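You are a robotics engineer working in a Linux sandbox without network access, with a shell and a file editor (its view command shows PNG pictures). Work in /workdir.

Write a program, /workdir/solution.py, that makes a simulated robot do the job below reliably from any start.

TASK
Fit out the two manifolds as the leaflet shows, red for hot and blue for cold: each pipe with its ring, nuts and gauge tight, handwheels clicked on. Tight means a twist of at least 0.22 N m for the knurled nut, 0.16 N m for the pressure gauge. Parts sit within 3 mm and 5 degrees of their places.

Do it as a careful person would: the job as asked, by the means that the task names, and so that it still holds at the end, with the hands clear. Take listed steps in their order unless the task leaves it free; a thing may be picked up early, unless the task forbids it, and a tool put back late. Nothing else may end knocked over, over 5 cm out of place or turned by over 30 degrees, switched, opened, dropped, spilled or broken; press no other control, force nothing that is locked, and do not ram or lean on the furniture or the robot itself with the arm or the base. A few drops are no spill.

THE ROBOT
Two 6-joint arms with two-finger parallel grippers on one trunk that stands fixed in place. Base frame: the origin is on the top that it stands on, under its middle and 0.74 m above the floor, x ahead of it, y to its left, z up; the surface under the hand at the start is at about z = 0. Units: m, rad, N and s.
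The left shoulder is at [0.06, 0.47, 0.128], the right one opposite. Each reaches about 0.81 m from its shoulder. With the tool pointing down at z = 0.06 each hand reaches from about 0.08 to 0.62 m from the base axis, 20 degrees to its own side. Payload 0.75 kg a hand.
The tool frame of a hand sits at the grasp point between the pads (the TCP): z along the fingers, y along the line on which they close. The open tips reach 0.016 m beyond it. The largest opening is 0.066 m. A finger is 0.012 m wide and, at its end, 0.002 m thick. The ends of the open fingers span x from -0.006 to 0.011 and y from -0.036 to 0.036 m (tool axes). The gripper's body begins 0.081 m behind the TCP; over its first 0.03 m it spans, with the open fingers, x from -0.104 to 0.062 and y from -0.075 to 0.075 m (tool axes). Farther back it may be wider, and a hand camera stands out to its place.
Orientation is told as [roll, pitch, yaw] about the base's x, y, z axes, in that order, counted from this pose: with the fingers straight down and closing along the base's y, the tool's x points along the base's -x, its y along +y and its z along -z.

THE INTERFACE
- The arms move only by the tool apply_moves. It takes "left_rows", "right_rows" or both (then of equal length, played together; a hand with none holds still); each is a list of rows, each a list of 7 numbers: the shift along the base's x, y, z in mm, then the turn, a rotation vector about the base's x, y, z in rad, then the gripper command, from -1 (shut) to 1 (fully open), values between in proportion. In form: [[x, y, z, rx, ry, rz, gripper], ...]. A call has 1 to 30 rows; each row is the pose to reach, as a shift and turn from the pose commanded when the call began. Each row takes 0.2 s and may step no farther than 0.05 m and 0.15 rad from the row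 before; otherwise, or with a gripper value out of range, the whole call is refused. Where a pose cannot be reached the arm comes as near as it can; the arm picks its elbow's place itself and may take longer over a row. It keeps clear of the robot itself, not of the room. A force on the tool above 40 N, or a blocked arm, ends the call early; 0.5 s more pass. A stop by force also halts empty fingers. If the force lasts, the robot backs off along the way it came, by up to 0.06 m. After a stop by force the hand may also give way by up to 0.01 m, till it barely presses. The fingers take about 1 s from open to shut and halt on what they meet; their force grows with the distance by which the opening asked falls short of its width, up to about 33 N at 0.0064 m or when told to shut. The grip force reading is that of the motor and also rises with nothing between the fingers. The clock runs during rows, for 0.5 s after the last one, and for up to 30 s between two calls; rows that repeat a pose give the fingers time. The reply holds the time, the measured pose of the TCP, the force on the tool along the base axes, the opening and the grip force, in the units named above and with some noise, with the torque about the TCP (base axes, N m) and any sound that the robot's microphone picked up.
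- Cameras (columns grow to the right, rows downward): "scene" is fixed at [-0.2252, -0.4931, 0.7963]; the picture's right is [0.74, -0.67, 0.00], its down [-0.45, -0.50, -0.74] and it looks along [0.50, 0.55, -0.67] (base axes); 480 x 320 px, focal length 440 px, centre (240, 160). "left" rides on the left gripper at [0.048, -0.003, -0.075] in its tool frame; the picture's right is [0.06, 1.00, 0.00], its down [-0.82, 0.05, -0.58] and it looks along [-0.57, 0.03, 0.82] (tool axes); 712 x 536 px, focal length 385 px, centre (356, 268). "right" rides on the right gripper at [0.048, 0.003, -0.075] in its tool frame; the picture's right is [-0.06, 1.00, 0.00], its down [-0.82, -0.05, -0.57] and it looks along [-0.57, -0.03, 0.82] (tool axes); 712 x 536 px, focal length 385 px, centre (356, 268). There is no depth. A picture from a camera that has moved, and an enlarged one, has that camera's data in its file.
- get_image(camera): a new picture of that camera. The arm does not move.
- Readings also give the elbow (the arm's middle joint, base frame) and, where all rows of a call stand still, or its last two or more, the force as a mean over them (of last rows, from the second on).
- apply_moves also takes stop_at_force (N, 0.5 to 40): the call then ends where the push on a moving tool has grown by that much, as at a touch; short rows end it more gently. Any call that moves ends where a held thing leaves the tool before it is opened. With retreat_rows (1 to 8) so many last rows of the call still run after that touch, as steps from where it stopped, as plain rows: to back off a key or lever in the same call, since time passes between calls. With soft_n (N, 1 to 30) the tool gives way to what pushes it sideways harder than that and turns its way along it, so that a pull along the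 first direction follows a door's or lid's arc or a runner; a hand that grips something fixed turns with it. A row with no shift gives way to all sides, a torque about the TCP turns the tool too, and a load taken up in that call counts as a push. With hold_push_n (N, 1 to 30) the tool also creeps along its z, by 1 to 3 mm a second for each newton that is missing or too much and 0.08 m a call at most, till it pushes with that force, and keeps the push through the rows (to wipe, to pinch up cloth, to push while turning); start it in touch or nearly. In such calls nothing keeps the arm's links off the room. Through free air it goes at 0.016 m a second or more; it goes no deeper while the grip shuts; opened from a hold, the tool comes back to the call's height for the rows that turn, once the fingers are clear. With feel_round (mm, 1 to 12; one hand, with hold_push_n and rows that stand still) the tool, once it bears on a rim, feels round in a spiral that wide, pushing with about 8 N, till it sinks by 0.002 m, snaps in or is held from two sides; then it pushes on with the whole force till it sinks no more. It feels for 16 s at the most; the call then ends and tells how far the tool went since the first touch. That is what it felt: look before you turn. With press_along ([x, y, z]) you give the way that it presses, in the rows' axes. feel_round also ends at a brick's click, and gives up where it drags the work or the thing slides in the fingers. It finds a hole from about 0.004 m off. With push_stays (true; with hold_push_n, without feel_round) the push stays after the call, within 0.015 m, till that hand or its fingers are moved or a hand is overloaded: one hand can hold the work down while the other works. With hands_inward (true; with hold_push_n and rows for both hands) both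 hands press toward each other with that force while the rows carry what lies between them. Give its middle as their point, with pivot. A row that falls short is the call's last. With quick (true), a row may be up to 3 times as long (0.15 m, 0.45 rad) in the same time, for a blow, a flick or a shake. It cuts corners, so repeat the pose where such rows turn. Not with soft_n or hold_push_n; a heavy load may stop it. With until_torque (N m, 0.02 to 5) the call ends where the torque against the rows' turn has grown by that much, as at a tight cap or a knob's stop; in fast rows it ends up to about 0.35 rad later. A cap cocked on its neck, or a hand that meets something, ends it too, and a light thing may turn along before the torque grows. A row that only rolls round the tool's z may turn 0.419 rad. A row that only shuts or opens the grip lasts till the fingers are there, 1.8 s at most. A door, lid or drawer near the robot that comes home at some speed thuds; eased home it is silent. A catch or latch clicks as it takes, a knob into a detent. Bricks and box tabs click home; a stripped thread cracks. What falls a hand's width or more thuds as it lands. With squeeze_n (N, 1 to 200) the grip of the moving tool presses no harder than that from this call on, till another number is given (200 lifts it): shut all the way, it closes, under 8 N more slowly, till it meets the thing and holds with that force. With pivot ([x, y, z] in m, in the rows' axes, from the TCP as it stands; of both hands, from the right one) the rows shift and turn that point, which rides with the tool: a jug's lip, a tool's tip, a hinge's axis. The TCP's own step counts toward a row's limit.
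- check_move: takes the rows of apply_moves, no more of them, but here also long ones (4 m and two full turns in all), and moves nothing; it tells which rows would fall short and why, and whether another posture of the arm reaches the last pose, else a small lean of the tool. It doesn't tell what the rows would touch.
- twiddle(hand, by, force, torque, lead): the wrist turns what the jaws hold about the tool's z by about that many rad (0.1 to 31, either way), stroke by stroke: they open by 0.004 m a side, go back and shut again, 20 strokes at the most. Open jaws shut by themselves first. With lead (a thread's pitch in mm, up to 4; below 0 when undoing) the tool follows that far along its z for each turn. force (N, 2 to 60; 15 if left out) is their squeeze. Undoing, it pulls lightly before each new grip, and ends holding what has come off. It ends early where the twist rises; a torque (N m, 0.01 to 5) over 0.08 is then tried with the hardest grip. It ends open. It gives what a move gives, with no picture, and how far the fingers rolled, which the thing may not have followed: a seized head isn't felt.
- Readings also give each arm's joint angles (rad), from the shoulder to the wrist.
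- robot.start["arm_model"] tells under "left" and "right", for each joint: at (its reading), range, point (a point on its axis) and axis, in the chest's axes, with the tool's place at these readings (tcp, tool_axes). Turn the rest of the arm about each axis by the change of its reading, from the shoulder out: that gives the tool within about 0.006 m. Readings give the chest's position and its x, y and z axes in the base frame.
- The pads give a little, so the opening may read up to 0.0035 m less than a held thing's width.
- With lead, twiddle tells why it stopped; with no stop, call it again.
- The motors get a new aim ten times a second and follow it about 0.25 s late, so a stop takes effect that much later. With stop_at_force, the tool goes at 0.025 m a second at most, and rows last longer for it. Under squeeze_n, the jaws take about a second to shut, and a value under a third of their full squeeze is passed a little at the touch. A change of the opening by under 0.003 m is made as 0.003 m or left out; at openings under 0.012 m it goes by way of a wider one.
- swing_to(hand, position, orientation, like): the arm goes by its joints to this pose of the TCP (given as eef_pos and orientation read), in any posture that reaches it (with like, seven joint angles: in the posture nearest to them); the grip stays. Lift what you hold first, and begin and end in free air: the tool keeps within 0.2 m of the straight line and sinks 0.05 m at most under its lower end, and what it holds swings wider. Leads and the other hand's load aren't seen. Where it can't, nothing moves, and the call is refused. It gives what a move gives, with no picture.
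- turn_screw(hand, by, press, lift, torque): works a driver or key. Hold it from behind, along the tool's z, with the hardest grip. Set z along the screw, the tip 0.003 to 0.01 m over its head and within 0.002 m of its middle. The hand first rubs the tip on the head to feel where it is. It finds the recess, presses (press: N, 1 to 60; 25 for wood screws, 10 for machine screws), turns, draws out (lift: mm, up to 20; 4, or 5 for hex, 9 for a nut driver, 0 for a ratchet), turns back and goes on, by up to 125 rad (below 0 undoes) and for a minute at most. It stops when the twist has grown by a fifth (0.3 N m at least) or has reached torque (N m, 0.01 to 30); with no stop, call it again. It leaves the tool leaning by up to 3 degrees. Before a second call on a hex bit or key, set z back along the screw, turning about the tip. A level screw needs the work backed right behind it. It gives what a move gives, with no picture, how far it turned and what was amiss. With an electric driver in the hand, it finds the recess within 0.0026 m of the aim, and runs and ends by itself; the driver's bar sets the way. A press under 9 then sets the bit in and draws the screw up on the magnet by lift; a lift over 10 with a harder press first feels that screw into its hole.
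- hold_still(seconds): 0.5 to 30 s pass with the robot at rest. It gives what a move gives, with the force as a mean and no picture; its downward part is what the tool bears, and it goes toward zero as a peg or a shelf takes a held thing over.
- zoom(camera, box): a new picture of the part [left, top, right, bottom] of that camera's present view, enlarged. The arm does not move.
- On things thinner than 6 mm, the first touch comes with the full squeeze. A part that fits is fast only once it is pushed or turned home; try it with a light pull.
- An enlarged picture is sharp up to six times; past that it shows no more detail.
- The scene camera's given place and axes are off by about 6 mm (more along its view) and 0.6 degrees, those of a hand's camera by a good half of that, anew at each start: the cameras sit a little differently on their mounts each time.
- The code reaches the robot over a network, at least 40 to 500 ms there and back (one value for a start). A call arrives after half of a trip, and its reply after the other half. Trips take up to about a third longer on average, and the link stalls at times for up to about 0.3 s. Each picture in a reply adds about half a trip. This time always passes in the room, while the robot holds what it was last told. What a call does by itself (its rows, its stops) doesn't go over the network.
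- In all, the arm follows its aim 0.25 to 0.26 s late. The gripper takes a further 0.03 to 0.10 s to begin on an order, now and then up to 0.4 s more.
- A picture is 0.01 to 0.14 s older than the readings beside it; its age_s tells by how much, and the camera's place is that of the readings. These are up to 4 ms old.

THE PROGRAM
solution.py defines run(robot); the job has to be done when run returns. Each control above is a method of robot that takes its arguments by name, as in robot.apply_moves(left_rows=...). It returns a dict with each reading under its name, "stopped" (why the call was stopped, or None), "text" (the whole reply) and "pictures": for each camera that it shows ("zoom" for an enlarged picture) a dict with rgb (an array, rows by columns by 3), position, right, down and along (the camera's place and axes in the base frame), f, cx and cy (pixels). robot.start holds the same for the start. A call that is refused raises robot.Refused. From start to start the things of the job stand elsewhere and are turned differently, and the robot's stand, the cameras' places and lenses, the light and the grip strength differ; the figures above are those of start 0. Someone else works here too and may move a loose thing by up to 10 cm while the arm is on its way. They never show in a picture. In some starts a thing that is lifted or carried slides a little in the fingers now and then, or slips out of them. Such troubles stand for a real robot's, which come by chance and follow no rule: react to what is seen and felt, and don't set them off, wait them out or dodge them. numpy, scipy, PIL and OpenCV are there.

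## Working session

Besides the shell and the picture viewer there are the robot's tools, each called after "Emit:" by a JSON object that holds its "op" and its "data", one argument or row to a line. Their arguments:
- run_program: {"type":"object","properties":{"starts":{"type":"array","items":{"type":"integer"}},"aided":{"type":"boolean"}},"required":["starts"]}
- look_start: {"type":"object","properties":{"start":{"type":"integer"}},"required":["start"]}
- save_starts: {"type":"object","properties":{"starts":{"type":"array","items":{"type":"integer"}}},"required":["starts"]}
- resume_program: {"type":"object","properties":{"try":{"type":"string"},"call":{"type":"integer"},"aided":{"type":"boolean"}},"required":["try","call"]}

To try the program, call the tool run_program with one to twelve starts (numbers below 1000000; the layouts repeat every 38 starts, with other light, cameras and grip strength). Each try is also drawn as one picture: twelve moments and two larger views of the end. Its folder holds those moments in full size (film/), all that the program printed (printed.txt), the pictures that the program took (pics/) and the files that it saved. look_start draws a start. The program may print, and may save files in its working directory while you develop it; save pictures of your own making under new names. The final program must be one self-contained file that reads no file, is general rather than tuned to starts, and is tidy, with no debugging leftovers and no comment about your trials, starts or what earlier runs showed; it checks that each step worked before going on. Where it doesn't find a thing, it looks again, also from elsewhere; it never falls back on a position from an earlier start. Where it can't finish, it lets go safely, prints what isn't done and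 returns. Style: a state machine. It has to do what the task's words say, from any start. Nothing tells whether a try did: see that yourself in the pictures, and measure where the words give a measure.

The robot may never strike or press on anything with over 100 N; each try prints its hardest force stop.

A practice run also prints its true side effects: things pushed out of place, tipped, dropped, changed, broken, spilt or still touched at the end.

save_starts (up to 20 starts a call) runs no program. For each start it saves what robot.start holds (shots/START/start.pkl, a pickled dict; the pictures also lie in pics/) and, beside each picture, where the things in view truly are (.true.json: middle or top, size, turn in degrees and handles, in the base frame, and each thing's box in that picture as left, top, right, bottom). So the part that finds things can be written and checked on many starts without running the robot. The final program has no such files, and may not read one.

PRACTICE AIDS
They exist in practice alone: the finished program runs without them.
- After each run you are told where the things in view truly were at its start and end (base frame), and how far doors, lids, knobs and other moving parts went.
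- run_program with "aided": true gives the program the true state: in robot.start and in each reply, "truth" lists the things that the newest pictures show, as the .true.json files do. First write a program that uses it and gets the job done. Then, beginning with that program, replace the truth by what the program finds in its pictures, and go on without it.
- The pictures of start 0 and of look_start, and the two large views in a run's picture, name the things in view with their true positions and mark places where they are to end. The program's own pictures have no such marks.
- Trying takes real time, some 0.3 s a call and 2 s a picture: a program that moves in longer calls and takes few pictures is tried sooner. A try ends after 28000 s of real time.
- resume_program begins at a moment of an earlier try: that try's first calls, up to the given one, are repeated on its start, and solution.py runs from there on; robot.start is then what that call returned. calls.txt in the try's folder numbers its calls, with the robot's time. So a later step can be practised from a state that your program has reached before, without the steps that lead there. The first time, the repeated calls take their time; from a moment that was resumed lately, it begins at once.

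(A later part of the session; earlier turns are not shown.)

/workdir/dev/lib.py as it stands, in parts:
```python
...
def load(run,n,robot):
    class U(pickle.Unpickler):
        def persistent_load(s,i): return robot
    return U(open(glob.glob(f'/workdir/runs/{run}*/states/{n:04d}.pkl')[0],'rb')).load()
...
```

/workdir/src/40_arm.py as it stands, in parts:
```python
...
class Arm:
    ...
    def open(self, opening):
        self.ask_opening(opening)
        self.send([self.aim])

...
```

```bash
cd /workdir; cat src/20_vision.py; cat dev/drive.py dev/ed.py build.sh solution.py
```

```text
# ---------------------------------------------------------------- shapes and pictures

BLUE, RED, GOLD, LIGHT, DARK, GREY, COPPER, ANY = range(8)
ROUGH = 8  # added to an edge's colour: good for finding a thing, but not for measuring where it is


def hues(rgb):
    """How much there is of each of the colours BLUE to COPPER, nearly whatever the light's strength."""
    r, g, b = np.moveaxis(rgb, -1, 0)
    total = r + g + b + 25
    light = 0.3 * np.log(total)
    blue, red = (b - r) / total, (r - g) / total
    return np.stack([blue, red, 1.5 * (g - b) / total, light, -light, -1.5 * abs(blue), 1.5 * red])


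def label(rgb):
    """For each pixel, a bit for each colour that it clearly has."""
    blue, red, gold, light, _, grey, _ = hues(cv2.GaussianBlur(rgb, (0, 0), 0.7))
    light = np.exp((light - np.median(light[:180:4, ::4])) / 0.3)
    plain = grey > -0.08
    marks = [blue > 0.1, (red > 0.25) & (gold < 0.11), (gold > 0.19) & (red < 0.13), plain & (light > 0.95),
             light < 0.5 + 0.3 * plain, plain & (light > 0.4), (red > 0.115) & (gold > 0.07) & (gold > 0.3 * red)]
    return sum(mark.astype(np.uint8) << bit for bit, mark in enumerate(marks))


def hidden(points, eye, rods, slack=0.4 * MM):
    """Which of the points the solid rods (end, end, radius) hide from the eye."""
    covered = np.zeros(len(points), bool)
    rays = eye - points
    for a, b, radius in rods:
        length = norm(b - a)
        axis = (b - a) / length
        height, climb = (points - a) @ axis, rays @ axis + 1e-12
        off, drift = points - a - height[:, None] * axis, rays - climb[:, None] * axis
        enter, leave = (slack - height) / climb, (length - slack - height) / climb
        first, last = np.maximum(np.minimum(enter, leave), 0), np.minimum(np.maximum(enter, leave), 1)
        nearest = np.clip(-(off * drift).sum(1) / ((drift * drift).sum(1) + 1e-12), first, last)
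        covered |= (first < last) & (norm(off + nearest[:, None] * drift) < radius - slack)
    return covered


class Shape:
    """A thing's edges, as rows: place, tangent, the way to the side with less of a colour, that colour, and facing.

    An edge counts only from directions whose cosine with its facing is at least the facing's length.
    'blur' is how far to each side of an edge the colours are sure to be those of the thing and of its background.
    'spins' are the turns about z from which to try a fit.
    """

    def __init__(self, blur=0.8 * MM):
        self.blur, self.spins = blur, (0,)
        self.fixed, self.sides, self.rims, self.rods = np.zeros((0, 13)), [], [], []

    @staticmethod
    def rows(places, tangents, outward, colour, facing=0):
        tangents, outward, facing = (np.broadcast_to(each, places.shape) for each in (tangents, outward, facing))
        return np.c_[places, tangents, outward, np.full(len(places), colour), facing]

    def line(self, a, b, outward, colour, count):
        places = np.linspace(a, b, 2 * count + 1)[1::2]
        self.fixed = np.r_[self.fixed, self.rows(places, unit(np.subtract(b, a)), outward, colour)]

    def circle(self, centre, axis, radius, colour, count, outward=(1, 0), facing=(0, 0)):
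        """The outward direction and the facing are given as their parts along the radius and along the axis."""
        angles = (np.arange(count) + 0.5) * 2 * np.pi / count
        radial = np.c_[np.cos(angles), np.sin(angles), 0 * angles] @ align(Z, axis).T
        outward, facing = (across * radial + along * axis for across, along in (outward, facing))
        rows = self.rows(centre + radius * radial, np.cross(axis, radial), outward, colour, facing)
        self.fixed = np.r_[self.fixed, rows]

    def panel(self, x0, x1, y0, y1, z, colour, spacing):
        corners = np.array([(x0, y0, z), (x1, y0, z), (x1, y1, z), (x0, y1, z)])
        for a, b in zip(corners, np.roll(corners, -1, 0)):
            self.line(a, b, np.cross(unit(b - a), Z), colour, int(norm(b - a) / spacing))

    def flanks(self, a, b, radius, colour, count):
        self.sides.append((np.array(a, float), np.array(b, float), radius, colour, count))

    def outline(self, low, high, radius, colour, count, bore=False, ripple=0.0):
        """What stands out against the background of a cylinder along z, or of a bore; 'ripple' gives it eight lobes."""
        angles = (np.arange(count)[:, None] + 0.5) * 2 * np.pi / count
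        radial = np.cos(angles) * X + np.sin(angles) * Y
        places = radial * (radius + ripple * np.cos(8 * angles))
        walls = unit(radial + np.cross(Z, radial) * np.sin(8 * angles) * 8 * ripple / radius)
        for z, other in ((low, high), (high, low)):
            self.rims.append((places + z * Z, -walls if bore else walls, other - z, colour, bore))
        if ripple:
            self.spins = (-np.pi / 12, 0, np.pi / 12)
        elif not bore:
            self.flanks(low * Z, high * Z, radius, colour, int(count * (high - low) / (2 * np.pi * radius)) + 1)

    def rod(self, a, b, radius):
        self.rods.append((np.array(a, float), np.array(b, float), radius))

    def edges(self, eye, rods=()):
        """The edge points that show from the eye."""
        facing = self.fixed[:, 10:]
        found = [self.fixed[((unit(eye - self.fixed[:, :3]) - facing) * facing).sum(1) >= 0]]
        for a, b, radius, colour, count in self.sides:
            axis = unit(b - a)
            toward = eye - a - axis * ((eye - a) @ axis)
            near = min(radius / (norm(toward) + 1e-9), 1)
            for side in (1, -1):
                out = near * unit(toward) + side * np.sqrt(1 - near * near) * np.cross(axis, unit(toward))
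                found.append(self.rows(np.linspace(a, b, 2 * count + 1)[1::2] + radius * out, axis, out, colour))
        for places, walls, depth, colour, bore in self.rims:
            face, rays = -np.sign(depth) * Z, eye - places
            shown = (rays @ face > 0) != ((rays * walls).sum(1) > 0)
            if bore and rays[0] @ face < 0:
                shown &= norm((places + rays * depth / rays[:, 2:])[:, :2]) < norm(places[0, :2])
            found.append(self.rows(places, np.cross(Z, walls), walls + face, colour)[shown])
        found = np.vstack(found)
        return found[~hidden(found[:, :3], eye, self.rods + list(rods))]


def moved_rods(T, rods):
    return [(carry(T, a), carry(T, b), radius) for a, b, radius in rods]


class Fit:
    """A shape's pose in the camera, what the picture tells of it, and the share of its edges that were found."""

    def __init__(self, T, certainty, found, expected):
        self.T, self.certainty, self.found, self.share = T, certainty, found, found / max(expected, 1)


class View:
    """One picture. 'free' marks the pixels that the fingers leave open."""

    def __init__(self, picture, balance=1.0):
        self.raw, self.balance = np.asarray(picture['rgb'], np.uint8), np.float32(balance)
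        self.labels = label(self.rgb)
        self.f, self.centre = picture['f'], np.array([picture['cx'], picture['cy']]) - 0.5
        axes = np.array([picture['right'], picture['down'], picture['along']]).T
        self.given = pose(Rotation.from_matrix(axes).as_matrix(), picture['position'])
        self.free = np.ones(self.raw.shape[:2], np.uint8)

    @property
    def rgb(self):
        return self.raw * self.balance

    def pixel(self, points):
        return points[..., :2] / np.maximum(points[..., 2:], 1e-3) * self.f + self.centre

    def ray(self, pixels):
        return np.concatenate([(pixels - self.centre) / self.f, np.ones(np.shape(pixels)[:-1] + (1,))], -1)

    @staticmethod
    def sample(image, pixels):
        """The image's values at the nearest pixels; zero outside it."""
        u, v = np.moveaxis(np.round(np.clip(pixels, -9, 9999)).astype(int), -1, 0)
        height, width = image.shape[:2]
        inside = (u > 2) & (u < width - 3) & (v > 2) & (v < height - 3)
        values = image[v.clip(0, height - 1), u.clip(0, width - 1)]
        return values * (inside if image.ndim == 2 else inside[..., None])

    def sees(self, pixels):
        return self.sample(self.free, pixels) > 0

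    def project(self, T, edges):
        """Camera points, pixels and outward normals in the picture of edges whose frame lies at T."""
        points = carry(T, edges[:, :3])
        pixels = self.pixel(points)
        along, out = (self.pixel(points + 1e-4 * edges[:, k:k + 3] @ T[:3, :3].T) - pixels for k in (3, 6))
        normals = unit(np.c_[along[:, 1], -along[:, 0]])
        return points, pixels, normals * np.where((normals * out).sum(1) < 0, -1, 1)[:, None]

    def probe(self, pixels, normals, colours, reach):
        """For each pixel, the offset along its normal of the best edge of its colour, and that edge's strength."""
        steps = np.arange(-np.ceil(reach) - 3, reach + 3.01, 0.5)
        places = pixels[:, None] + steps[:, None] * normals[:, None]
        aside = np.c_[-normals[:, 1], normals[:, 0]][:, None]
        lanes = np.vstack([places + k * aside for k in (-1.2, 0, 1.2)]).astype(np.float32)
        strips = cv2.remap(self.rgb, lanes, None, cv2.INTER_LINEAR, borderMode=cv2.BORDER_REPLICATE)
        strips = strips.reshape(3, len(pixels), -1, 3).mean(0)
        levels = hues(strips)
        drops = levels[..., 3:-7] - levels[..., 7:-3]
        drops = np.concatenate([drops, np.sqrt((drops[:4] ** 2).sum(0))[None]])
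        rows = np.arange(len(pixels))
        drop = drops[colours.astype(int), rows]
        peaks = np.zeros_like(drop)
        peaks[:, 1:-1] = drop[:, 1:-1] * ((drop[:, 1:-1] >= drop[:, :-2]) & (drop[:, 1:-1] > drop[:, 2:]))
        best = np.argmax(np.minimum(peaks, 0.1 + 0.3 * peaks) * np.exp(-(steps[5:-5] / reach) ** 2), 1)
        window = strips[rows[:, None], best[:, None] + np.arange(11)]
        before = window[:, :3].mean(1, keepdims=True)
        change = window[:, 8:].mean(1, keepdims=True) - before
        passed = ((window[:, 3:8] - before) * change).sum(-1) / ((change ** 2).sum(-1) + 1e-6)
        return steps[best + 5] + 1.25 - 0.5 * passed.clip(-0.1, 1.1).sum(1), peaks[rows, best]

    def fit(self, shape, T, spread, reaches=(8, 6, 4, 3, 2, 2), rods=(), start=None):
        """Fits a shape that is thought to lie at T in the camera. The columns of 'spread' are its likely nudges."""
        z = np.zeros(spread.shape[1]) if start is None else start
        for reach in reaches:
            now = T @ nudge(spread @ z)
            edges = shape.edges(inverse(now)[:3, 3], rods)
            edges = edges[edges[:, 9] < ROUGH]
            points, pixels, normals = self.project(now, edges)
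            seen = self.sees(pixels) & (points[:, 2] > 0.02)
            if seen.sum() < 6:
                return Fit(T, np.zeros((6, 6)), 0, 0)
            edges, points, normals = edges[seen], points[seen], normals[seen]
            offsets, strengths = self.probe(pixels[seen], normals, edges[:, 9], reach)
            weights = np.clip(strengths / 0.06 - 0.4, 0, 1) / (1 + (offsets / (0.3 * reach)) ** 2)
            slopes = np.c_[normals, -(normals * points[:, :2]).sum(1) / points[:, 2]] * self.f / points[:, 2:]
            slopes = slopes @ now[:3, :3]
            J = np.c_[slopes, np.cross(edges[:, :3], slopes)]
            certainty = J.T @ (J * weights[:, None])
            z = z + np.linalg.solve(spread.T @ certainty @ spread + np.eye(len(z)),
                                    1.2 * (spread.T @ (J.T @ (weights * offsets)) - z))
        return Fit(T @ nudge(spread @ z), certainty, ((abs(offsets) < 1.2) & (strengths > 0.035)).sum(), len(edges))

    def best_fit(self, shape, T, spread, rods=(), enough=0.75):
        """Fits from T, and from nudges along the spread's first two columns, until enough of the shape is found."""
        best = Fit(T, np.zeros((6, 6)), 0, 0)
        for steps in sorted(grid(*[np.arange(-2, 3) * 0.8] * 2), key=norm)[:21]:
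            for spin in shape.spins:
                spun = pose(about_z(spin))
                fit = self.fit(shape, T @ spun, lever(spun.T) @ spread, rods=moved_rods(spun.T, rods),
                               start=np.r_[steps, np.zeros(spread.shape[1] - 2)])
                best = max(best, fit, key=lambda each: each.share)
            if best.share > enough:
                break
        return best

    def paint(self, colour):
        """A map of the pixels that clearly have that colour."""
        return (self.labels >> colour) & self.free

    def match(self, shape, T, shifts, rods=()):
        """For the shape at T, and so shifted in the camera: how many of its edges show, and part their colour."""
        edges = shape.edges(inverse(T)[:3, 3], rods)
        edges = edges[edges[:, 9] != ANY]
        points, _, normals = self.project(T, edges)
        pixels = self.pixel(points + shifts[:, None])
        step = normals * (1 + shape.blur * self.f / T[2, 3])
        colours = edges[:, 9].astype(int) % ROUGH
        inner, outer = (self.sample(self.labels, pixels + side * step) >> colours for side in (-1, 1))
        shown = self.sees(pixels)
        return shown.sum(1), (shown & (inner & ~outer & 1)).sum(1)


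"""Dev driver: runs the Job with a log, a trace file (with truth, if aided) and saved states."""
import lib
from lib import *
import traceback,gzip,resource
NAME={'pipe':'pipe stub','ring':'copper ring','nut':'knurled nut','handwheel':'valve handwheel','gauge':'pressure gauge'}
SHARED={id(o):f's{i}' for i,o in enumerate(list(SEATS)+[RING,NUT,GAUGE,*PIPES.values(),*WHEELS.values()])}
UNSHARED={f's{i}':o for i,o in enumerate(list(SEATS)+[RING,NUT,GAUGE,*PIPES.values(),*WHEELS.values()])}
def f1(v,k=1000): return '['+' '.join('%.1f'%(x*k) for x in np.ravel(v))+']'
class Tr:
    f=None;job=None;robot=None;Y=None
    @classmethod
    def say(c,*a):
        if c.f: print(*a,file=c.f,flush=True)
    @classmethod
    def W(c):
        """true base frame -> my frame"""
        return c.job.calibration.plate@pose(at=(-.315,.225-c.Y,0))
    @classmethod
    def truth(c,kind,at):
        tr=getattr(c.robot,'truth',None) or []
        if c.Y is None or not tr: return ''
        ts=[(carry(c.W(),t['centre'])-at,t) for t in tr if t['name']==NAME[kind.name.split()[-1]]]
        if not ts: return 'T:none'
        d,t=min(ts,key=lambda x:norm(x[0]));return f"T-me {f1(d)} tilt {t['tilt']}"
class P(pickle.Pickler):
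    def persistent_id(s,o):
        if isinstance(o,(Logged,Replay)): return 'robot'
        if id(o) in SHARED: return SHARED[id(o)]
        if o is Tr.job.table.cells: return 'cells'
        if o is Tr.job.scout.shown: return 'shown'
def savejob(job,state):
    os.makedirs('states',exist_ok=True);views=job.scout.views
    if state not in ('search',): job.scout.views=[]
    smp=[a.camera.sample for a in job.arms]
    for a in job.arms: a.camera.sample=None
    with gzip.open(f'states/{job.robot.n:04d}_{state}.pkl','wb',1) as f: P(f).dump((job,Tr.Y))
    job.scout.views=views
    for a,s in zip(job.arms,smp): a.camera.sample=s
UPGRADE={}
def loadjob(run,n,robot):
    path=sorted(glob.glob(f'/workdir/runs/{run}/states/{n:04d}_*.pkl'),key=os.path.getmtime)[-1]
    class U(pickle.Unpickler):
        def persistent_load(s,i):
            if i=='robot': return robot
            if i=='cells': return grid(*(Table.CORNER[k]+Table.CELL*np.arange(Table.SIZE[k]) for k in (0,1)),[0])
            return UNSHARED.get(i)
    job,Tr.Y=U(gzip.open(path)).load()
    start=pickle.load(open(f'/workdir/runs/{run}/first.pkl','rb'))
    for a in job.arms:
        v=View(start['pictures'][a.side]);a.camera.mask_fingers(v,.066);a.camera.sample=v
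    for k,v in UPGRADE.items():
        for o in eval(k): [o.__dict__.setdefault(a,b) for a,b in v.items()]
    job.scout.shown=Scout(job.table,job.arms).shown;Tr.job=job;job.first=start
    return job,path.split('/')[-1][5:-4]
STATES='wake find_plate survey search choose approach grasp carry set_down aim insert release screw tighten press check done let_go skip finish'.split()
def wrapstate(name):
    fn=getattr(Job,name)
    def w(s):
        r=s.robot;t0=time.process_time()
        if Tr.Y is None:
            ys=[t['centre'][1] for t in getattr(r,'truth',None) or [] if t['name']=='pipe stub' and abs(t['centre'][2]-.044)<.002]
            if ys: Tr.Y=min((.315,.365,.415,.465),key=lambda y:abs(y-np.median(ys)))
        if Tr.f and name in ('choose','search','carry','screw','press') and isinstance(r,Logged): savejob(s,name)
        Tr.say(f"{r.n} t{r.last['time']:.0f} {name.upper()} {s.arm.side[0]} {s.seats[0].name if s.seats and name=='choose' else ''}")
        try: nxt=fn(s)
        except Halt as e: Tr.say(f'   !! HALT {r.n} {e}');Tr.events.append(f'{r.n}:{name}:{str(e)[-28:] if len(str(e))<40 else str(e)[28:70]}');raise
        except r.Refused as e: Tr.say(f'   !! REFUSED {r.n} {e}');Tr.events.append(f'{r.n}:{name}:REFUSED {str(e)[:80]}');raise
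        Tr.cpu[name]=Tr.cpu.get(name,0)+time.process_time()-t0
        a=s.arm
        if name=='search':
            for p in s.table.loose: 
                if not hasattr(p,'told'): p.told=1;Tr.say(f'   found {p.kind.name} {f1(p.at)} lean {lean(p.axis):.1f} s {p.score:.2f}')
        if name=='choose' and nxt==s.approach: Tr.say(f'   {a.side} {f1(s.part.at)} tilt {tilt(s.goal):.2f} q {f1(a.backward(s.goal),1)} crowd {Terrain(s.table,but=s.part).crowding(a,s.goal,finger_points(s.part.kind.opening)):.1f}')
        if name=='grasp' and s.hold is None: Tr.say(f'   MISSED w {a.opening}')
        elif name=='grasp': Tr.say(f'   miss {f1(gap(s.goal,a.tool())[:3])} w {a.opening} hold {f1(s.hold[:3,3])}')
        if name=='aim' and nxt==s.insert: Tr.say(f'   entry {f1(s.entry-s.on_seat(s.seat.meets))} slack {f1(a.slack[:3])} tilt {tilt(s.goal):.2f} q5 {a.q[5]:.1f}')
        if name=='insert': Tr.say(f'   foot {f1(carry(a.tool(),s.held_point(0))-s.on_seat(s.seat.lands))} F {a.push}')
        if nxt and (nxt.__name__ in ('search','skip') and name not in('survey','search') or nxt.__name__ in('set_down','carry') and name!='grasp'): Tr.events.append(f'{r.n}:{name}>{nxt.__name__}')
        return nxt
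    w.__name__=name;setattr(Job,name,w)
Tr.events=[];Tr.cpu={}
for _n in STATES: wrapstate(_n)
_ex=Table.examine
def examine(s,view,part,*a,**k):
    p=_ex(s,view,part,*a,**k);Tr.say(f'   examine {Tr.robot.n} {part.kind.name} s {p.score:.2f} moved {f1(p.at-part.at)} {Tr.truth(p.kind,p.at)}');return p
Table.examine=examine
_rh=Job.refit_hold
def refit_hold(s,view):
    b=s.hold;Tr.fits=[];ok=_rh(s,view);g=gap(b,s.hold)
    Tr.say(f"   hold {Tr.robot.n} share {max(f.share for f in Tr.fits):.2f} shift {f1(s.hold[:3,3]-b[:3,3])} turn {norm(g[3:5])*57.3:.1f} {Tr.truth(s.part.kind,(s.arm.tool()@s.hold)[:3,3])}");return ok
Job.refit_hold=refit_hold
_fit=View.fit;Tr.fits=[]
def fit(s,*a,**k):
    f=_fit(s,*a,**k);Tr.fits=Tr.fits[-20:]+[f];return f
View.fit=fit
_si=Calibration.sight
def sight(s,view,*a):
    ok=_si(s,view,*a);f=Tr.fits[-1]
    if Tr.f and not ok and f.found>40: Tr.say(f'   nosight {Tr.robot.n} {f.found} {f.share:.2f}')
    return ok
Calibration.sight=sight
_roll=Arm.roll
def roll(s,angle,*a,**k):
    r=_roll(s,angle,*a,**k)
    if k: Tr.say(f'   stroke to {s.q[5]:.2f} w {s.opening} off {f1(s.tool()[:3,3]-Tr.job.on_seat(0))}')
    elif s.grip<-.9: Tr.f and print(f' {s.twist:.2f}',end='',file=Tr.f)
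    return r
Arm.roll=roll
def drive(robot,resume=None,until=None):
    robot=Logged(robot,resume[1] if resume else 0);Tr.robot=robot;Tr.f=open('trace.txt','w')
    try:
        if resume: job,state=loadjob(*resume[:2],robot);state=resume[2] if len(resume)>2 else state;first=job.__dict__.pop('first')
        else: job=Tr.job=Job(robot);state='wake';first=robot.start
        pickle.dump({'pictures':{k:first['pictures'][k] for k in('left','right')}},open('first.pkl','wb'))
        if until: job.seats=job.seats[:until] if isinstance(until,int) else [s for s in job.seats if until(s)]
        job.run(getattr(job,state))
    except Exception as e: print("CRASH",repr(e)[:200]);Tr.say(traceback.format_exc())
    print('t',robot.last['time'],'calls',robot.n,'left',len(job.seats),'undone',len(job.undone),'|'.join(Tr.events)[:500])
    Tr.say('cpu',{k:round(v) for k,v in Tr.cpu.items()},'MB',resource.getrusage(0).ru_maxrss//1024)
V,F,P,A,S,T,L,J=['/workdir/src/'+n+'.py' for n in '20_vision 30_fixture 35_parts 40_arm 50_survey 55_table 60_plan 70_job'.split()]
def sub(path, old, new):
    s=open(path).read()
    assert s.count(old)==1, (path, old[:70], s.count(old))
    open(path,'w').write(s.replace(old,new))
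def between(path, a, b, new):
    s=open(path).read()
    assert s.count(a)==1,(a,s.count(a))
    i=s.index(a);j=s.index(b,i+len(a))
    open(path,'w').write(s[:i]+new+s[j:])
#!/bin/bash
# concatenates src/ into build/solution.py
cd /workdir; python - <<'P'
import glob
open('build/solution.py','w').write('\n\n\n'.join(open(f).read().strip('\n') for f in sorted(glob.glob('src/[0-8]*.py')))+'\n')
P
wc -l build/solution.py
import sys,os;sys.path.insert(0,'/workdir/dev')
def run(robot):
    n=int(os.getcwd().split('start')[-1])
    if 38<=n<50:
        import drops;drops.stress(robot,n)
    else:
        from drive import drive;drive(robot)
```

```bash
cd /workdir; cat dev/lib.py dev/smoke.py dev/terr.py dev/brief.py; ls runs/036_start68/states | head -40; python dev/brief.py 036_start68 0 140 | head -70
```

```text
import glob,pickle,sys,os,json,time
for _f in sorted(glob.glob('/workdir/src/[0-8]*.py')): exec(compile(open(_f).read(),_f,'exec'),globals())
np.set_printoptions(precision=2,suppress=True,linewidth=200)
def show(view,items=(),gamma=.7):
    im=(255*(view.rgb.clip(0,255)/255)**gamma).astype(np.uint8);im[view.free==0]//=2
    for shape,T,*rest in items:
        E=shape.edges(inverse(T)[:3,3],rest[0] if rest else ());Q,uv,n=view.project(T,E)
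        for u in uv[view.sees(uv)]: cv2.circle(im,tuple(np.round(u*8).astype(int)),6,(0,255,0),-1,cv2.LINE_AA,3)
    return im
def sheet(ims,cols=2,name='a',scale=1):
    h=max(i.shape[0] for i in ims);w=max(i.shape[1] for i in ims)
    ims=[np.pad(i,((0,h-i.shape[0]),(0,w-i.shape[1]),(0,0))) for i in ims];ims+=[ims[0]*0]*(-len(ims)%cols)
    im=np.vstack([np.hstack(ims[i:i+cols]) for i in range(0,len(ims),cols)])
    if scale!=1: im=cv2.resize(im,None,fx=scale,fy=scale,interpolation=cv2.INTER_AREA if scale<1 else cv2.INTER_CUBIC)
    cv2.imwrite(f'/workdir/v/{name}.png',im[...,::-1])
MD=np.array([1000]*3+[57.3]*3)
class Logged:
    """Dev wrapper: numbers the calls and streams them to log.pkl."""
    def __init__(s,robot,n=0):
        s.r=robot;s.n=n;s.start=robot.start;s.Refused=robot.Refused;s.f=open('log.pkl','wb');s.last=robot.start;s.truth=robot.start.get('truth');s.put('start',{},robot.start)
    def put(s,name,kw,rep):
        if isinstance(rep,dict) and rep.get('pictures'):
            rep={**rep,'pictures':{k:{**p,'rgb':cv2.imencode('.png',p['rgb'],[cv2.IMWRITE_PNG_COMPRESSION,1])[1]} for k,p in rep['pictures'].items()}}
        pickle.dump((s.n,name,kw,rep),s.f);s.f.flush()
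    def __getattr__(s,name):
        def call(**kw):
            s.n+=1
            try: rep=getattr(s.r,name)(**kw)
            except s.Refused as e: s.put(name,kw,str(e));raise
            s.put(name,kw,rep)
            if 'time' in rep and 'left_eef_pos' in rep: s.last=rep
            if rep.get('truth'): s.truth=rep['truth']
            return rep
        return call
def readlog(path,pics=True):
    f=open(path if path.endswith('.pkl') else glob.glob(f'/workdir/runs/{path}*/log.pkl')[0],'rb')
    while True:
        try: n,name,kw,rep=pickle.load(f)
        except EOFError: return
        if pics and isinstance(rep,dict):
            for p in (rep.get('pictures') or {}).values(): p['rgb']=cv2.imdecode(p['rgb'],1)
        yield n,name,kw,rep
class _P(pickle.Pickler):
    def persistent_id(s,o): return 'robot' if isinstance(o,(Logged,Replay)) else None
def save(obj,robot,tag=''):
    os.makedirs('states',exist_ok=True);_P(open(f'states/{robot.n:04d}.pkl','wb')).dump(obj);print(f'[saved {robot.n} {tag}]')
def load(run,n,robot):
    class U(pickle.Unpickler):
        def persistent_load(s,i): return robot
    return U(open(glob.glob(f'/workdir/runs/{run}*/states/{n:04d}.pkl')[0],'rb')).load()
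class Replay:
    class Refused(Exception): pass
    def __init__(s,run,n=0):
        s.it=readlog(run);s.n,_,_,s.start=next(s.it);s.last=s.start
        while s.n<n: s.n,_,_,s.last=next(s.it)
    def __getattr__(s,name):
        def call(**kw):
            s.n,nm,k,rep=next(s.it);assert nm==name,(s.n,nm,name)
            if isinstance(rep,str): raise s.Refused(rep)
            if rep.get('truth'): s.truth=rep['truth']
            return rep
        return call
def down(p,yaw=0,tilt=0,toward=0): return pose(turn(-tilt*about_z(toward)@Y)@about_z(yaw)@DOWN,p)
def travel(a,T,h=.2,**kw):
    now=a.tool();path=[];q=a.q
    if now[2,3]<h-.005: path+=a.straight(shifted(now,Z*(h-now[2,3])));q=path[-1]
    over=shifted(T,Z*max(0,h-T[2,3]));e=a.joints(over);n=int(abs((e-q)/[.09,.09,.1,.13,.13,.13]).max())+1
    path+=list(np.linspace(q,e,n+1)[1:])
    if T[2,3]<h: path+=a.straight(T,since=e)
    else: path+=[e]
    return a.follow(path,**kw)
def say(r,keys=('left_wrist_force','left_wrist_torque','left_grip_width','left_gripper_force')):
    t=r['text'];print('   |',' / '.join(l for l in t.split('\n') if not l.startswith(('left_','right_','chest','time','left joints','right joints','hardest','stops so')))[:600],[r[k] for k in keys],'t',r['time'])
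"""smoke.py RUN n : replays a run's replies against the present code up to call n (or until the calls differ)"""
from drive import *
import drive
os.makedirs('/tmp/x',exist_ok=True);os.chdir('/tmp/x')
r=Replay(sys.argv[1]);r.truth=None;Tr.robot=r;job=Tr.job=Job(r);Tr.f=sys.stdout;st=job.wake
try:
    while r.n<int(sys.argv[2]): st=st()
except Exception as e: print(traceback.format_exc()[-600:])
from drive import *
class R: pass
job,st=loadjob(sys.argv[1],int(sys.argv[2]),R);h=job.table.heights()
im=cv2.applyColorMap((np.clip(h/.15,0,1)*255).astype(np.uint8),cv2.COLORMAP_JET)[...,::-1].copy();im[h==0]=255
for p in job.table.loose: cv2.circle(im,job.table.cell(p.at)[::-1].tolist(),2,(0,0,0),-1)
sheet([im[::-1,::-1]],1,scale=2)
"""brief.py RUN lo hi : a compact trace"""
import sys,re
lo,hi=(int(sys.argv[2]),int(sys.argv[3])) if len(sys.argv)>2 else (0,9999);n=0;ex=[];out=[]
def flush():
    global ex
    if ex:
        best=max(ex[1:],key=lambda l:float(l.split(' s ')[1].split()[0])) if len(ex)>1 else None
        out.append(ex[0].replace('examine','ex')+(' || best '+best.split(' s ')[1] if best else ''))
    ex=[]
for l in open(f'/workdir/runs/{sys.argv[1]}/trace.txt'):
    l=l.rstrip();m=re.match(r'(\d+) t\d+ (\w+)',l)
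    if m: n=int(m[1])
    if not lo<=n<=hi: continue
    if l.startswith('   examine'): ex.append(l);continue
    flush()
    if m:
        if m[2] in('CARRY','RELEASE','GRASP','APPROACH','DONE','AIM','INSERT','SCREW','TIGHTEN','CHECK','PRESS'): continue
        if m[2]=='SEARCH' and out and 'SEARCH' in out[-1]: out[-1]+=' '+m[1];continue
    if re.match(r'   (stroke|foot|entry|miss|nosight)| \d\.\d\d',l) and '!!' not in l: continue
    out.append(l)
flush();print('\n'.join(re.sub(r'\.\d(?=[ \]])','',x) if 'q [' not in x else x for x in (o[:210] for o in out)))
0026_search.pkl
0030_search.pkl
0035_choose.pkl
0040_carry.pkl
0059_choose.pkl
0067_carry.pkl
0080_choose.pkl
0086_carry.pkl
0103_choose.pkl
0108_carry.pkl
0123_choose.pkl
0129_carry.pkl
0147_choose.pkl
0152_carry.pkl
0170_choose.pkl
0176_carry.pkl
0191_choose.pkl
0193_search.pkl
0197_search.pkl
0201_search.pkl
0205_search.pkl
0209_search.pkl
0213_search.pkl
0217_search.pkl
0221_choose.pkl
0221_search.pkl
0225_search.pkl
0229_search.pkl
0233_search.pkl
0237_search.pkl
0241_search.pkl
0245_search.pkl
0249_search.pkl
0253_search.pkl
0257_search.pkl
0261_search.pkl
0265_search.pkl
0269_search.pkl
0274_search.pkl
0278_search.pkl
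0 t0 WAKE l
2 t3 FIND_PLATE l
5 t8 SURVEY l
26 t58 SEARCH r
   found red pipe [393 360 44] lean 0 s 0.69
   found red pipe [273 361 44] lean 0 s 0.68
   found blue pipe [453 360 44] lean 0 s 0.85
   found blue pipe [333 362 44] lean 0 s 0.77
   found ring [474 239 4] lean 0 s 0.90
   found ring [498 288 4] lean 0 s 0.86
   found ring [559 364 4] lean 0 s 0.85
   found nut [177 105 12] lean 0 s 0.79
   found nut [419 -107 12] lean 0 s 0.72
   found nut [359 -65 12] lean 0 s 0.67
   found nut [134 -217 12] lean 0 s 0.66
   found red handwheel [136 -125 9] lean 0 s 0.86
   found blue handwheel [461 20 9] lean 0 s 0.91
   found gauge [445 130 19] lean 0 s 0.65
30 t65 SEARCH r
   found ring [466 104 4] lean 0 s 0.75
35 t85 CHOOSE l red pipe on the hot manifold
   left [393.6 360.7 44.0] tilt 0.00 q [-0.3 0.1 2.0 0.0 1.0 -0.1] crowd 0.1
   ex 37 red pipe s 0.81 moved [1 0 -0] T-me [-0 -0 0] tilt 0
   hold 42 share 0.85 shift [0 0 -1] turn 1 T-me [0 -0 -1] tilt 1
   ex 59 red pipe s 0.82 moved [-0 -0 -0] T-me [0 0 0] tilt 0
59 t130 CHOOSE l red pipe on the hot manifold
   left [273.8 361.5 44.0] tilt 0.00 q [-0.5 -0.2 2.4 0.0 1.0 -0.2] crowd 0.1
   ex 61 red pipe s 0.86 moved [0 0 -0] T-me [0 0 0] tilt 0
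   hold 69 share 0.93 shift [1 0 -1] turn 1 T-me [0 0 -1] tilt 1
   ex 80 red pipe s 0.95 moved [-0 0 1] T-me [0 -0 -1] tilt 0
80 t164 CHOOSE l blue pipe on the cold manifold
   left [453.6 360.1 44.0] tilt 0.00 q [-0.3 0.3 1.7 0.0 1.1 -0.0] crowd 0.1
   ex 82 blue pipe s 0.89 moved [0 0 0] T-me [0 -0 -0] tilt 0
   hold 88 share 0.89 shift [0 0 -0] turn 0 T-me [0 -0 -1] tilt 0
   ex 103 blue pipe s 0.96 moved [-0 -0 0] T-me [0 0 -0] tilt 0
103 t203 CHOOSE l blue pipe on the cold manifold
   left [333.6 362.5 44.0] tilt 0.00 q [-0.4 -0.0 2.2 0.0 1.0 -0.1] crowd 0.1
   ex 105 blue pipe s 0.89 moved [0 -0 0] T-me [0 -0 -0] tilt 0
   hold 110 share 0.87 shift [-0 0 0] turn 0 T-me [0 0 0] tilt 0
   ex 123 blue pipe s 0.98 moved [-0 0 0] T-me [0 -0 -0] tilt 0
123 t237 CHOOSE l ring on the hot manifold
   left [474.1 239.2 4.5] tilt 0.00 q [-0.5 0.5 1.5 0.0 1.1 -2.1] crowd 0.2
   ex 125 ring s 0.92 moved [-0 1 0] T-me [0 -0 -0] tilt 0
   hold 131 share 0.98 shift [0 0 -0] turn 0 T-me [0 0 -0] tilt 0
```

```bash
cd /workdir; cat dev/pics.py; python dev/brief.py 036_start68 185 330 | cut -c1-150 | head -30; python dev/pics.py 036_start68 193 195 197 199 c=2 s=0.8
```

```text
from lib import *
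run=sys.argv[1];want=[int(x) for x in sys.argv[2:] if x.isdigit()];opt=dict(x.split('=') for x in sys.argv[2:] if '=' in x)
ims=[];ns=[]
for n,name,kw,rep in readlog(run):
    if name in ('zoom','get_image') and (not want or n in want) and not isinstance(rep,str):
        im=(255*(list(rep['pictures'].values())[0]['rgb']/255)**.7).astype(np.uint8)[:int(opt.get('h',999))];im=im.copy();cv2.putText(im,str(n),(5,25),0,.8,(255,255,0),2);ims.append(im);ns.append(n)
print(ns);sheet(ims,int(opt.get('c',2)),scale=float(opt.get('s',1)))
   ex 191 ring s 0.75 moved [-0 -0 -0] T-me [0 0 0] tilt 0
191 t366 CHOOSE l ring on the cold manifold
   left [466.0 104.9 4.5] tilt 0.00 q [-0.7 0.8 1.0 -0.0 1.3 0.1] crowd 10.1
   ex 193 ring s 0.44 moved [-0 -0 0] T-me [-1 -0 0] tilt 0 || best 0.44 moved [-0 -0 0] T-me [-1 -0 0] tilt 0
193 t372 SEARCH l 197 201 205 209 213 217
   found ring [270 303 4] lean 0 s 0.54
221 t480 CHOOSE l ring on the cold manifold
221 t480 SEARCH l 225 229 233 237 241 245 249 253 257 261 265 269 274 278
282 t750 SKIP l
282 t750 CHOOSE l nut on the hot manifold
   left [177.7 105.9 12.5] tilt 0.00 q [-1.3 0.3 1.9 -0.0 0.9 1.9] crowd 0.2
   ex 284 nut s 0.86 moved [0 0 -0] T-me [-0 -0 0] tilt 0
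   hold 291 share 0.95 shift [0 0 -0] turn 0 T-me [0 0 -0] tilt 0
[193, 195, 197, 199]
```

View /workdir/v/a.png

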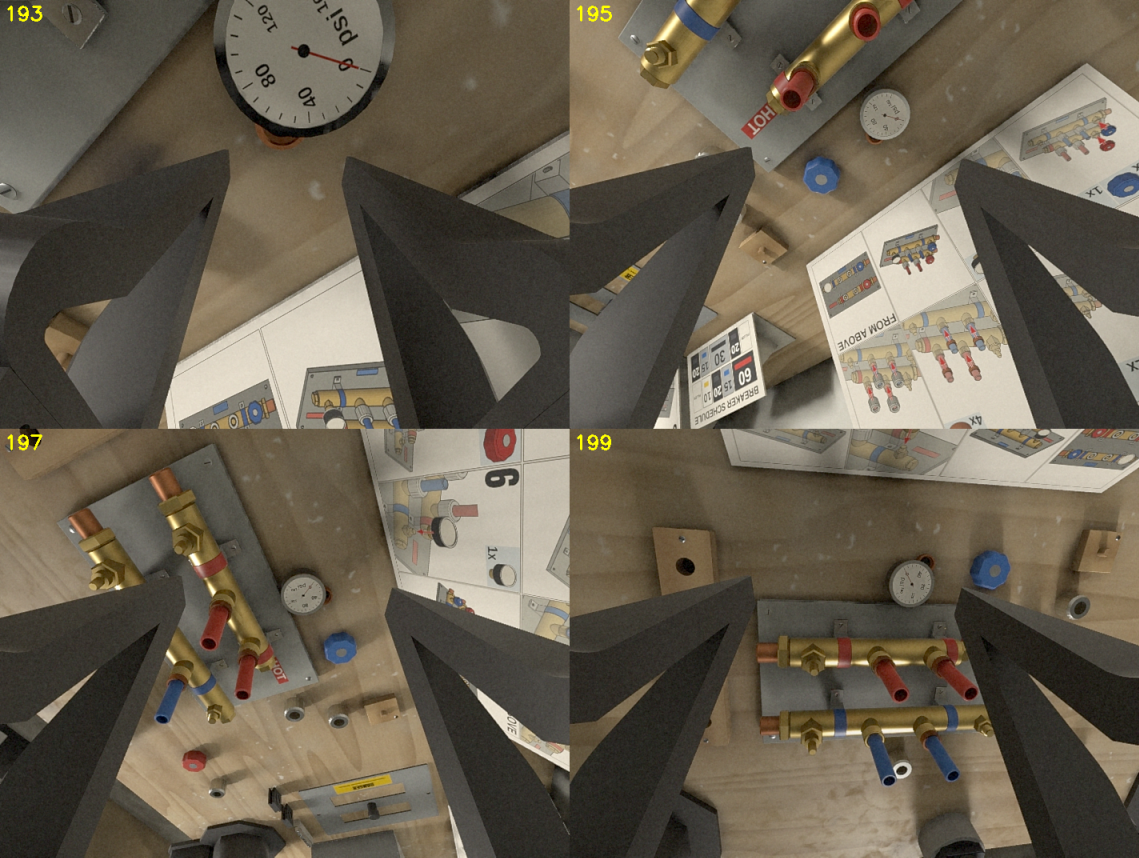

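```bash
cd /workdir; python - <<'E'
import json,glob
for s in (106,):
    seen={}
    for f in glob.glob(f'shots/{s}/pics/*.true.json'):
        d=json.load(open(f)); d=d if isinstance(d,list) else d.get('things',d)
        for t in d:
            if t['name'] in('copper ring','pressure gauge'): seen[(t['name'],tuple(t['centre']))]=1
    print(s,list(seen))
E
grep -h crowd runs/03[136]_*/trace.txt | awk '{print $NF}' | sort -n | awk '{a[int($1)]++} END{for(k in a)print k,a[k]}' | sort -n; grep crowd runs/03[136]_*/trace.txt | awk '$NF>2.5' | cut -c6-130
```

```text
106 [('copper ring', (0.549, 0.37, 0.005)), ('copper ring', (0.49, 0.294, 0.005)), ('copper ring', (0.466, 0.245, 0.005)), ('pressure gauge', (0.439, 0.134, 0.019))]
0 510
1 42
2 5
3 1
4 2
6 1
10 1
12 1
13 2
14 2
15 4
17 2
031_start27/trace.txt:   left [321.5 422.4 4.5] tilt 0.20 q [-0.0 -0.0 2.4 -0.3 0.8 -1.4] crowd 4.2
031_start32/trace.txt:   left [139.7 366.3 4.5] tilt 0.20 q [-1.0 -0.3 2.7 0.0 0.9 0.1] crowd 3.4
033_start1/trace.txt:   left [443.3 23.6 4.5] tilt 0.20 q [-0.8 0.9 0.9 -0.1 1.2 0.8] crowd 2.6
033_start17/trace.txt:   left [480.8 219.6 8.0] tilt 0.57 q [-0.8 0.8 1.1 0.5 1.5 -2.2] crowd 14.7
033_start17/trace.txt:   left [490.0 203.8 7.0] tilt 0.62 q [-0.8 0.9 0.9 0.5 1.7 -2.2] crowd 12.6
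033_start17/trace.txt:   left [486.8 195.1 7.1] tilt 0.68 q [-0.8 1.0 0.9 0.6 1.7 -2.2] crowd 13.5
033_start17/trace.txt:   left [490.7 232.9 8.0] tilt 0.57 q [-0.3 0.4 1.8 -0.8 0.7 1.6] crowd 17.0
033_start17/trace.txt:   left [487.9 242.2 7.0] tilt 0.68 q [-0.2 0.4 1.9 -1.0 0.7 1.8] crowd 15.0
033_start17/trace.txt:   left [488.4 248.9 6.9] tilt 0.68 q [-0.2 0.4 1.9 -1.0 0.7 1.8] crowd 15.0
033_start17/trace.txt:   left [491.1 232.0 8.0] tilt 0.57 q [-0.3 0.4 1.8 -0.8 0.7 1.6] crowd 17.0
033_start17/trace.txt:   left [488.4 239.5 7.0] tilt 0.64 q [-0.2 0.4 1.9 -0.9 0.7 -1.4] crowd 15.9
033_start17/trace.txt:   left [498.0 224.5 9.9] tilt 0.65 q [-0.3 0.5 1.8 -0.9 0.7 1.7] crowd 13.5
033_start17/trace.txt:   left [489.3 239.0 8.3] tilt 0.66 q [-0.2 0.4 1.9 -1.0 0.7 -1.4] crowd 15.9
033_start26/trace.txt:   left [443.5 74.3 9.5] tilt 0.00 q [-0.8 0.8 1.0 0.0 1.3 -0.8] crowd 6.2
036_start41/trace.txt:   left [325.4 175.4 21.5] tilt 0.00 q [-0.8 0.3 1.9 -0.0 1.0 2.3] crowd 2.6
036_start41/trace.txt:   left [186.1 93.2 21.0] tilt 0.14 q [-1.2 0.3 1.8 -0.1 1.1 2.0] crowd 2.6
036_start43/trace.txt:   left [456.5 252.9 10.7] tilt 0.37 q [-0.7 0.4 1.8 0.5 0.9 -1.5] crowd 14.7
036_start43/trace.txt:   left [441.6 245.2 13.7] tilt 0.76 q [-0.3 0.8 1.1 -0.5 1.7 2.4] crowd 2.6
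036_start43/trace.txt:   left [447.9 273.2 8.0] tilt 0.57 q [-0.2 0.5 1.6 -0.6 1.2 2.1] crowd 4.0
036_start68/trace.txt:   left [466.0 104.9 4.5] tilt 0.00 q [-0.7 0.8 1.0 -0.0 1.3 0.1] crowd 10.1
```

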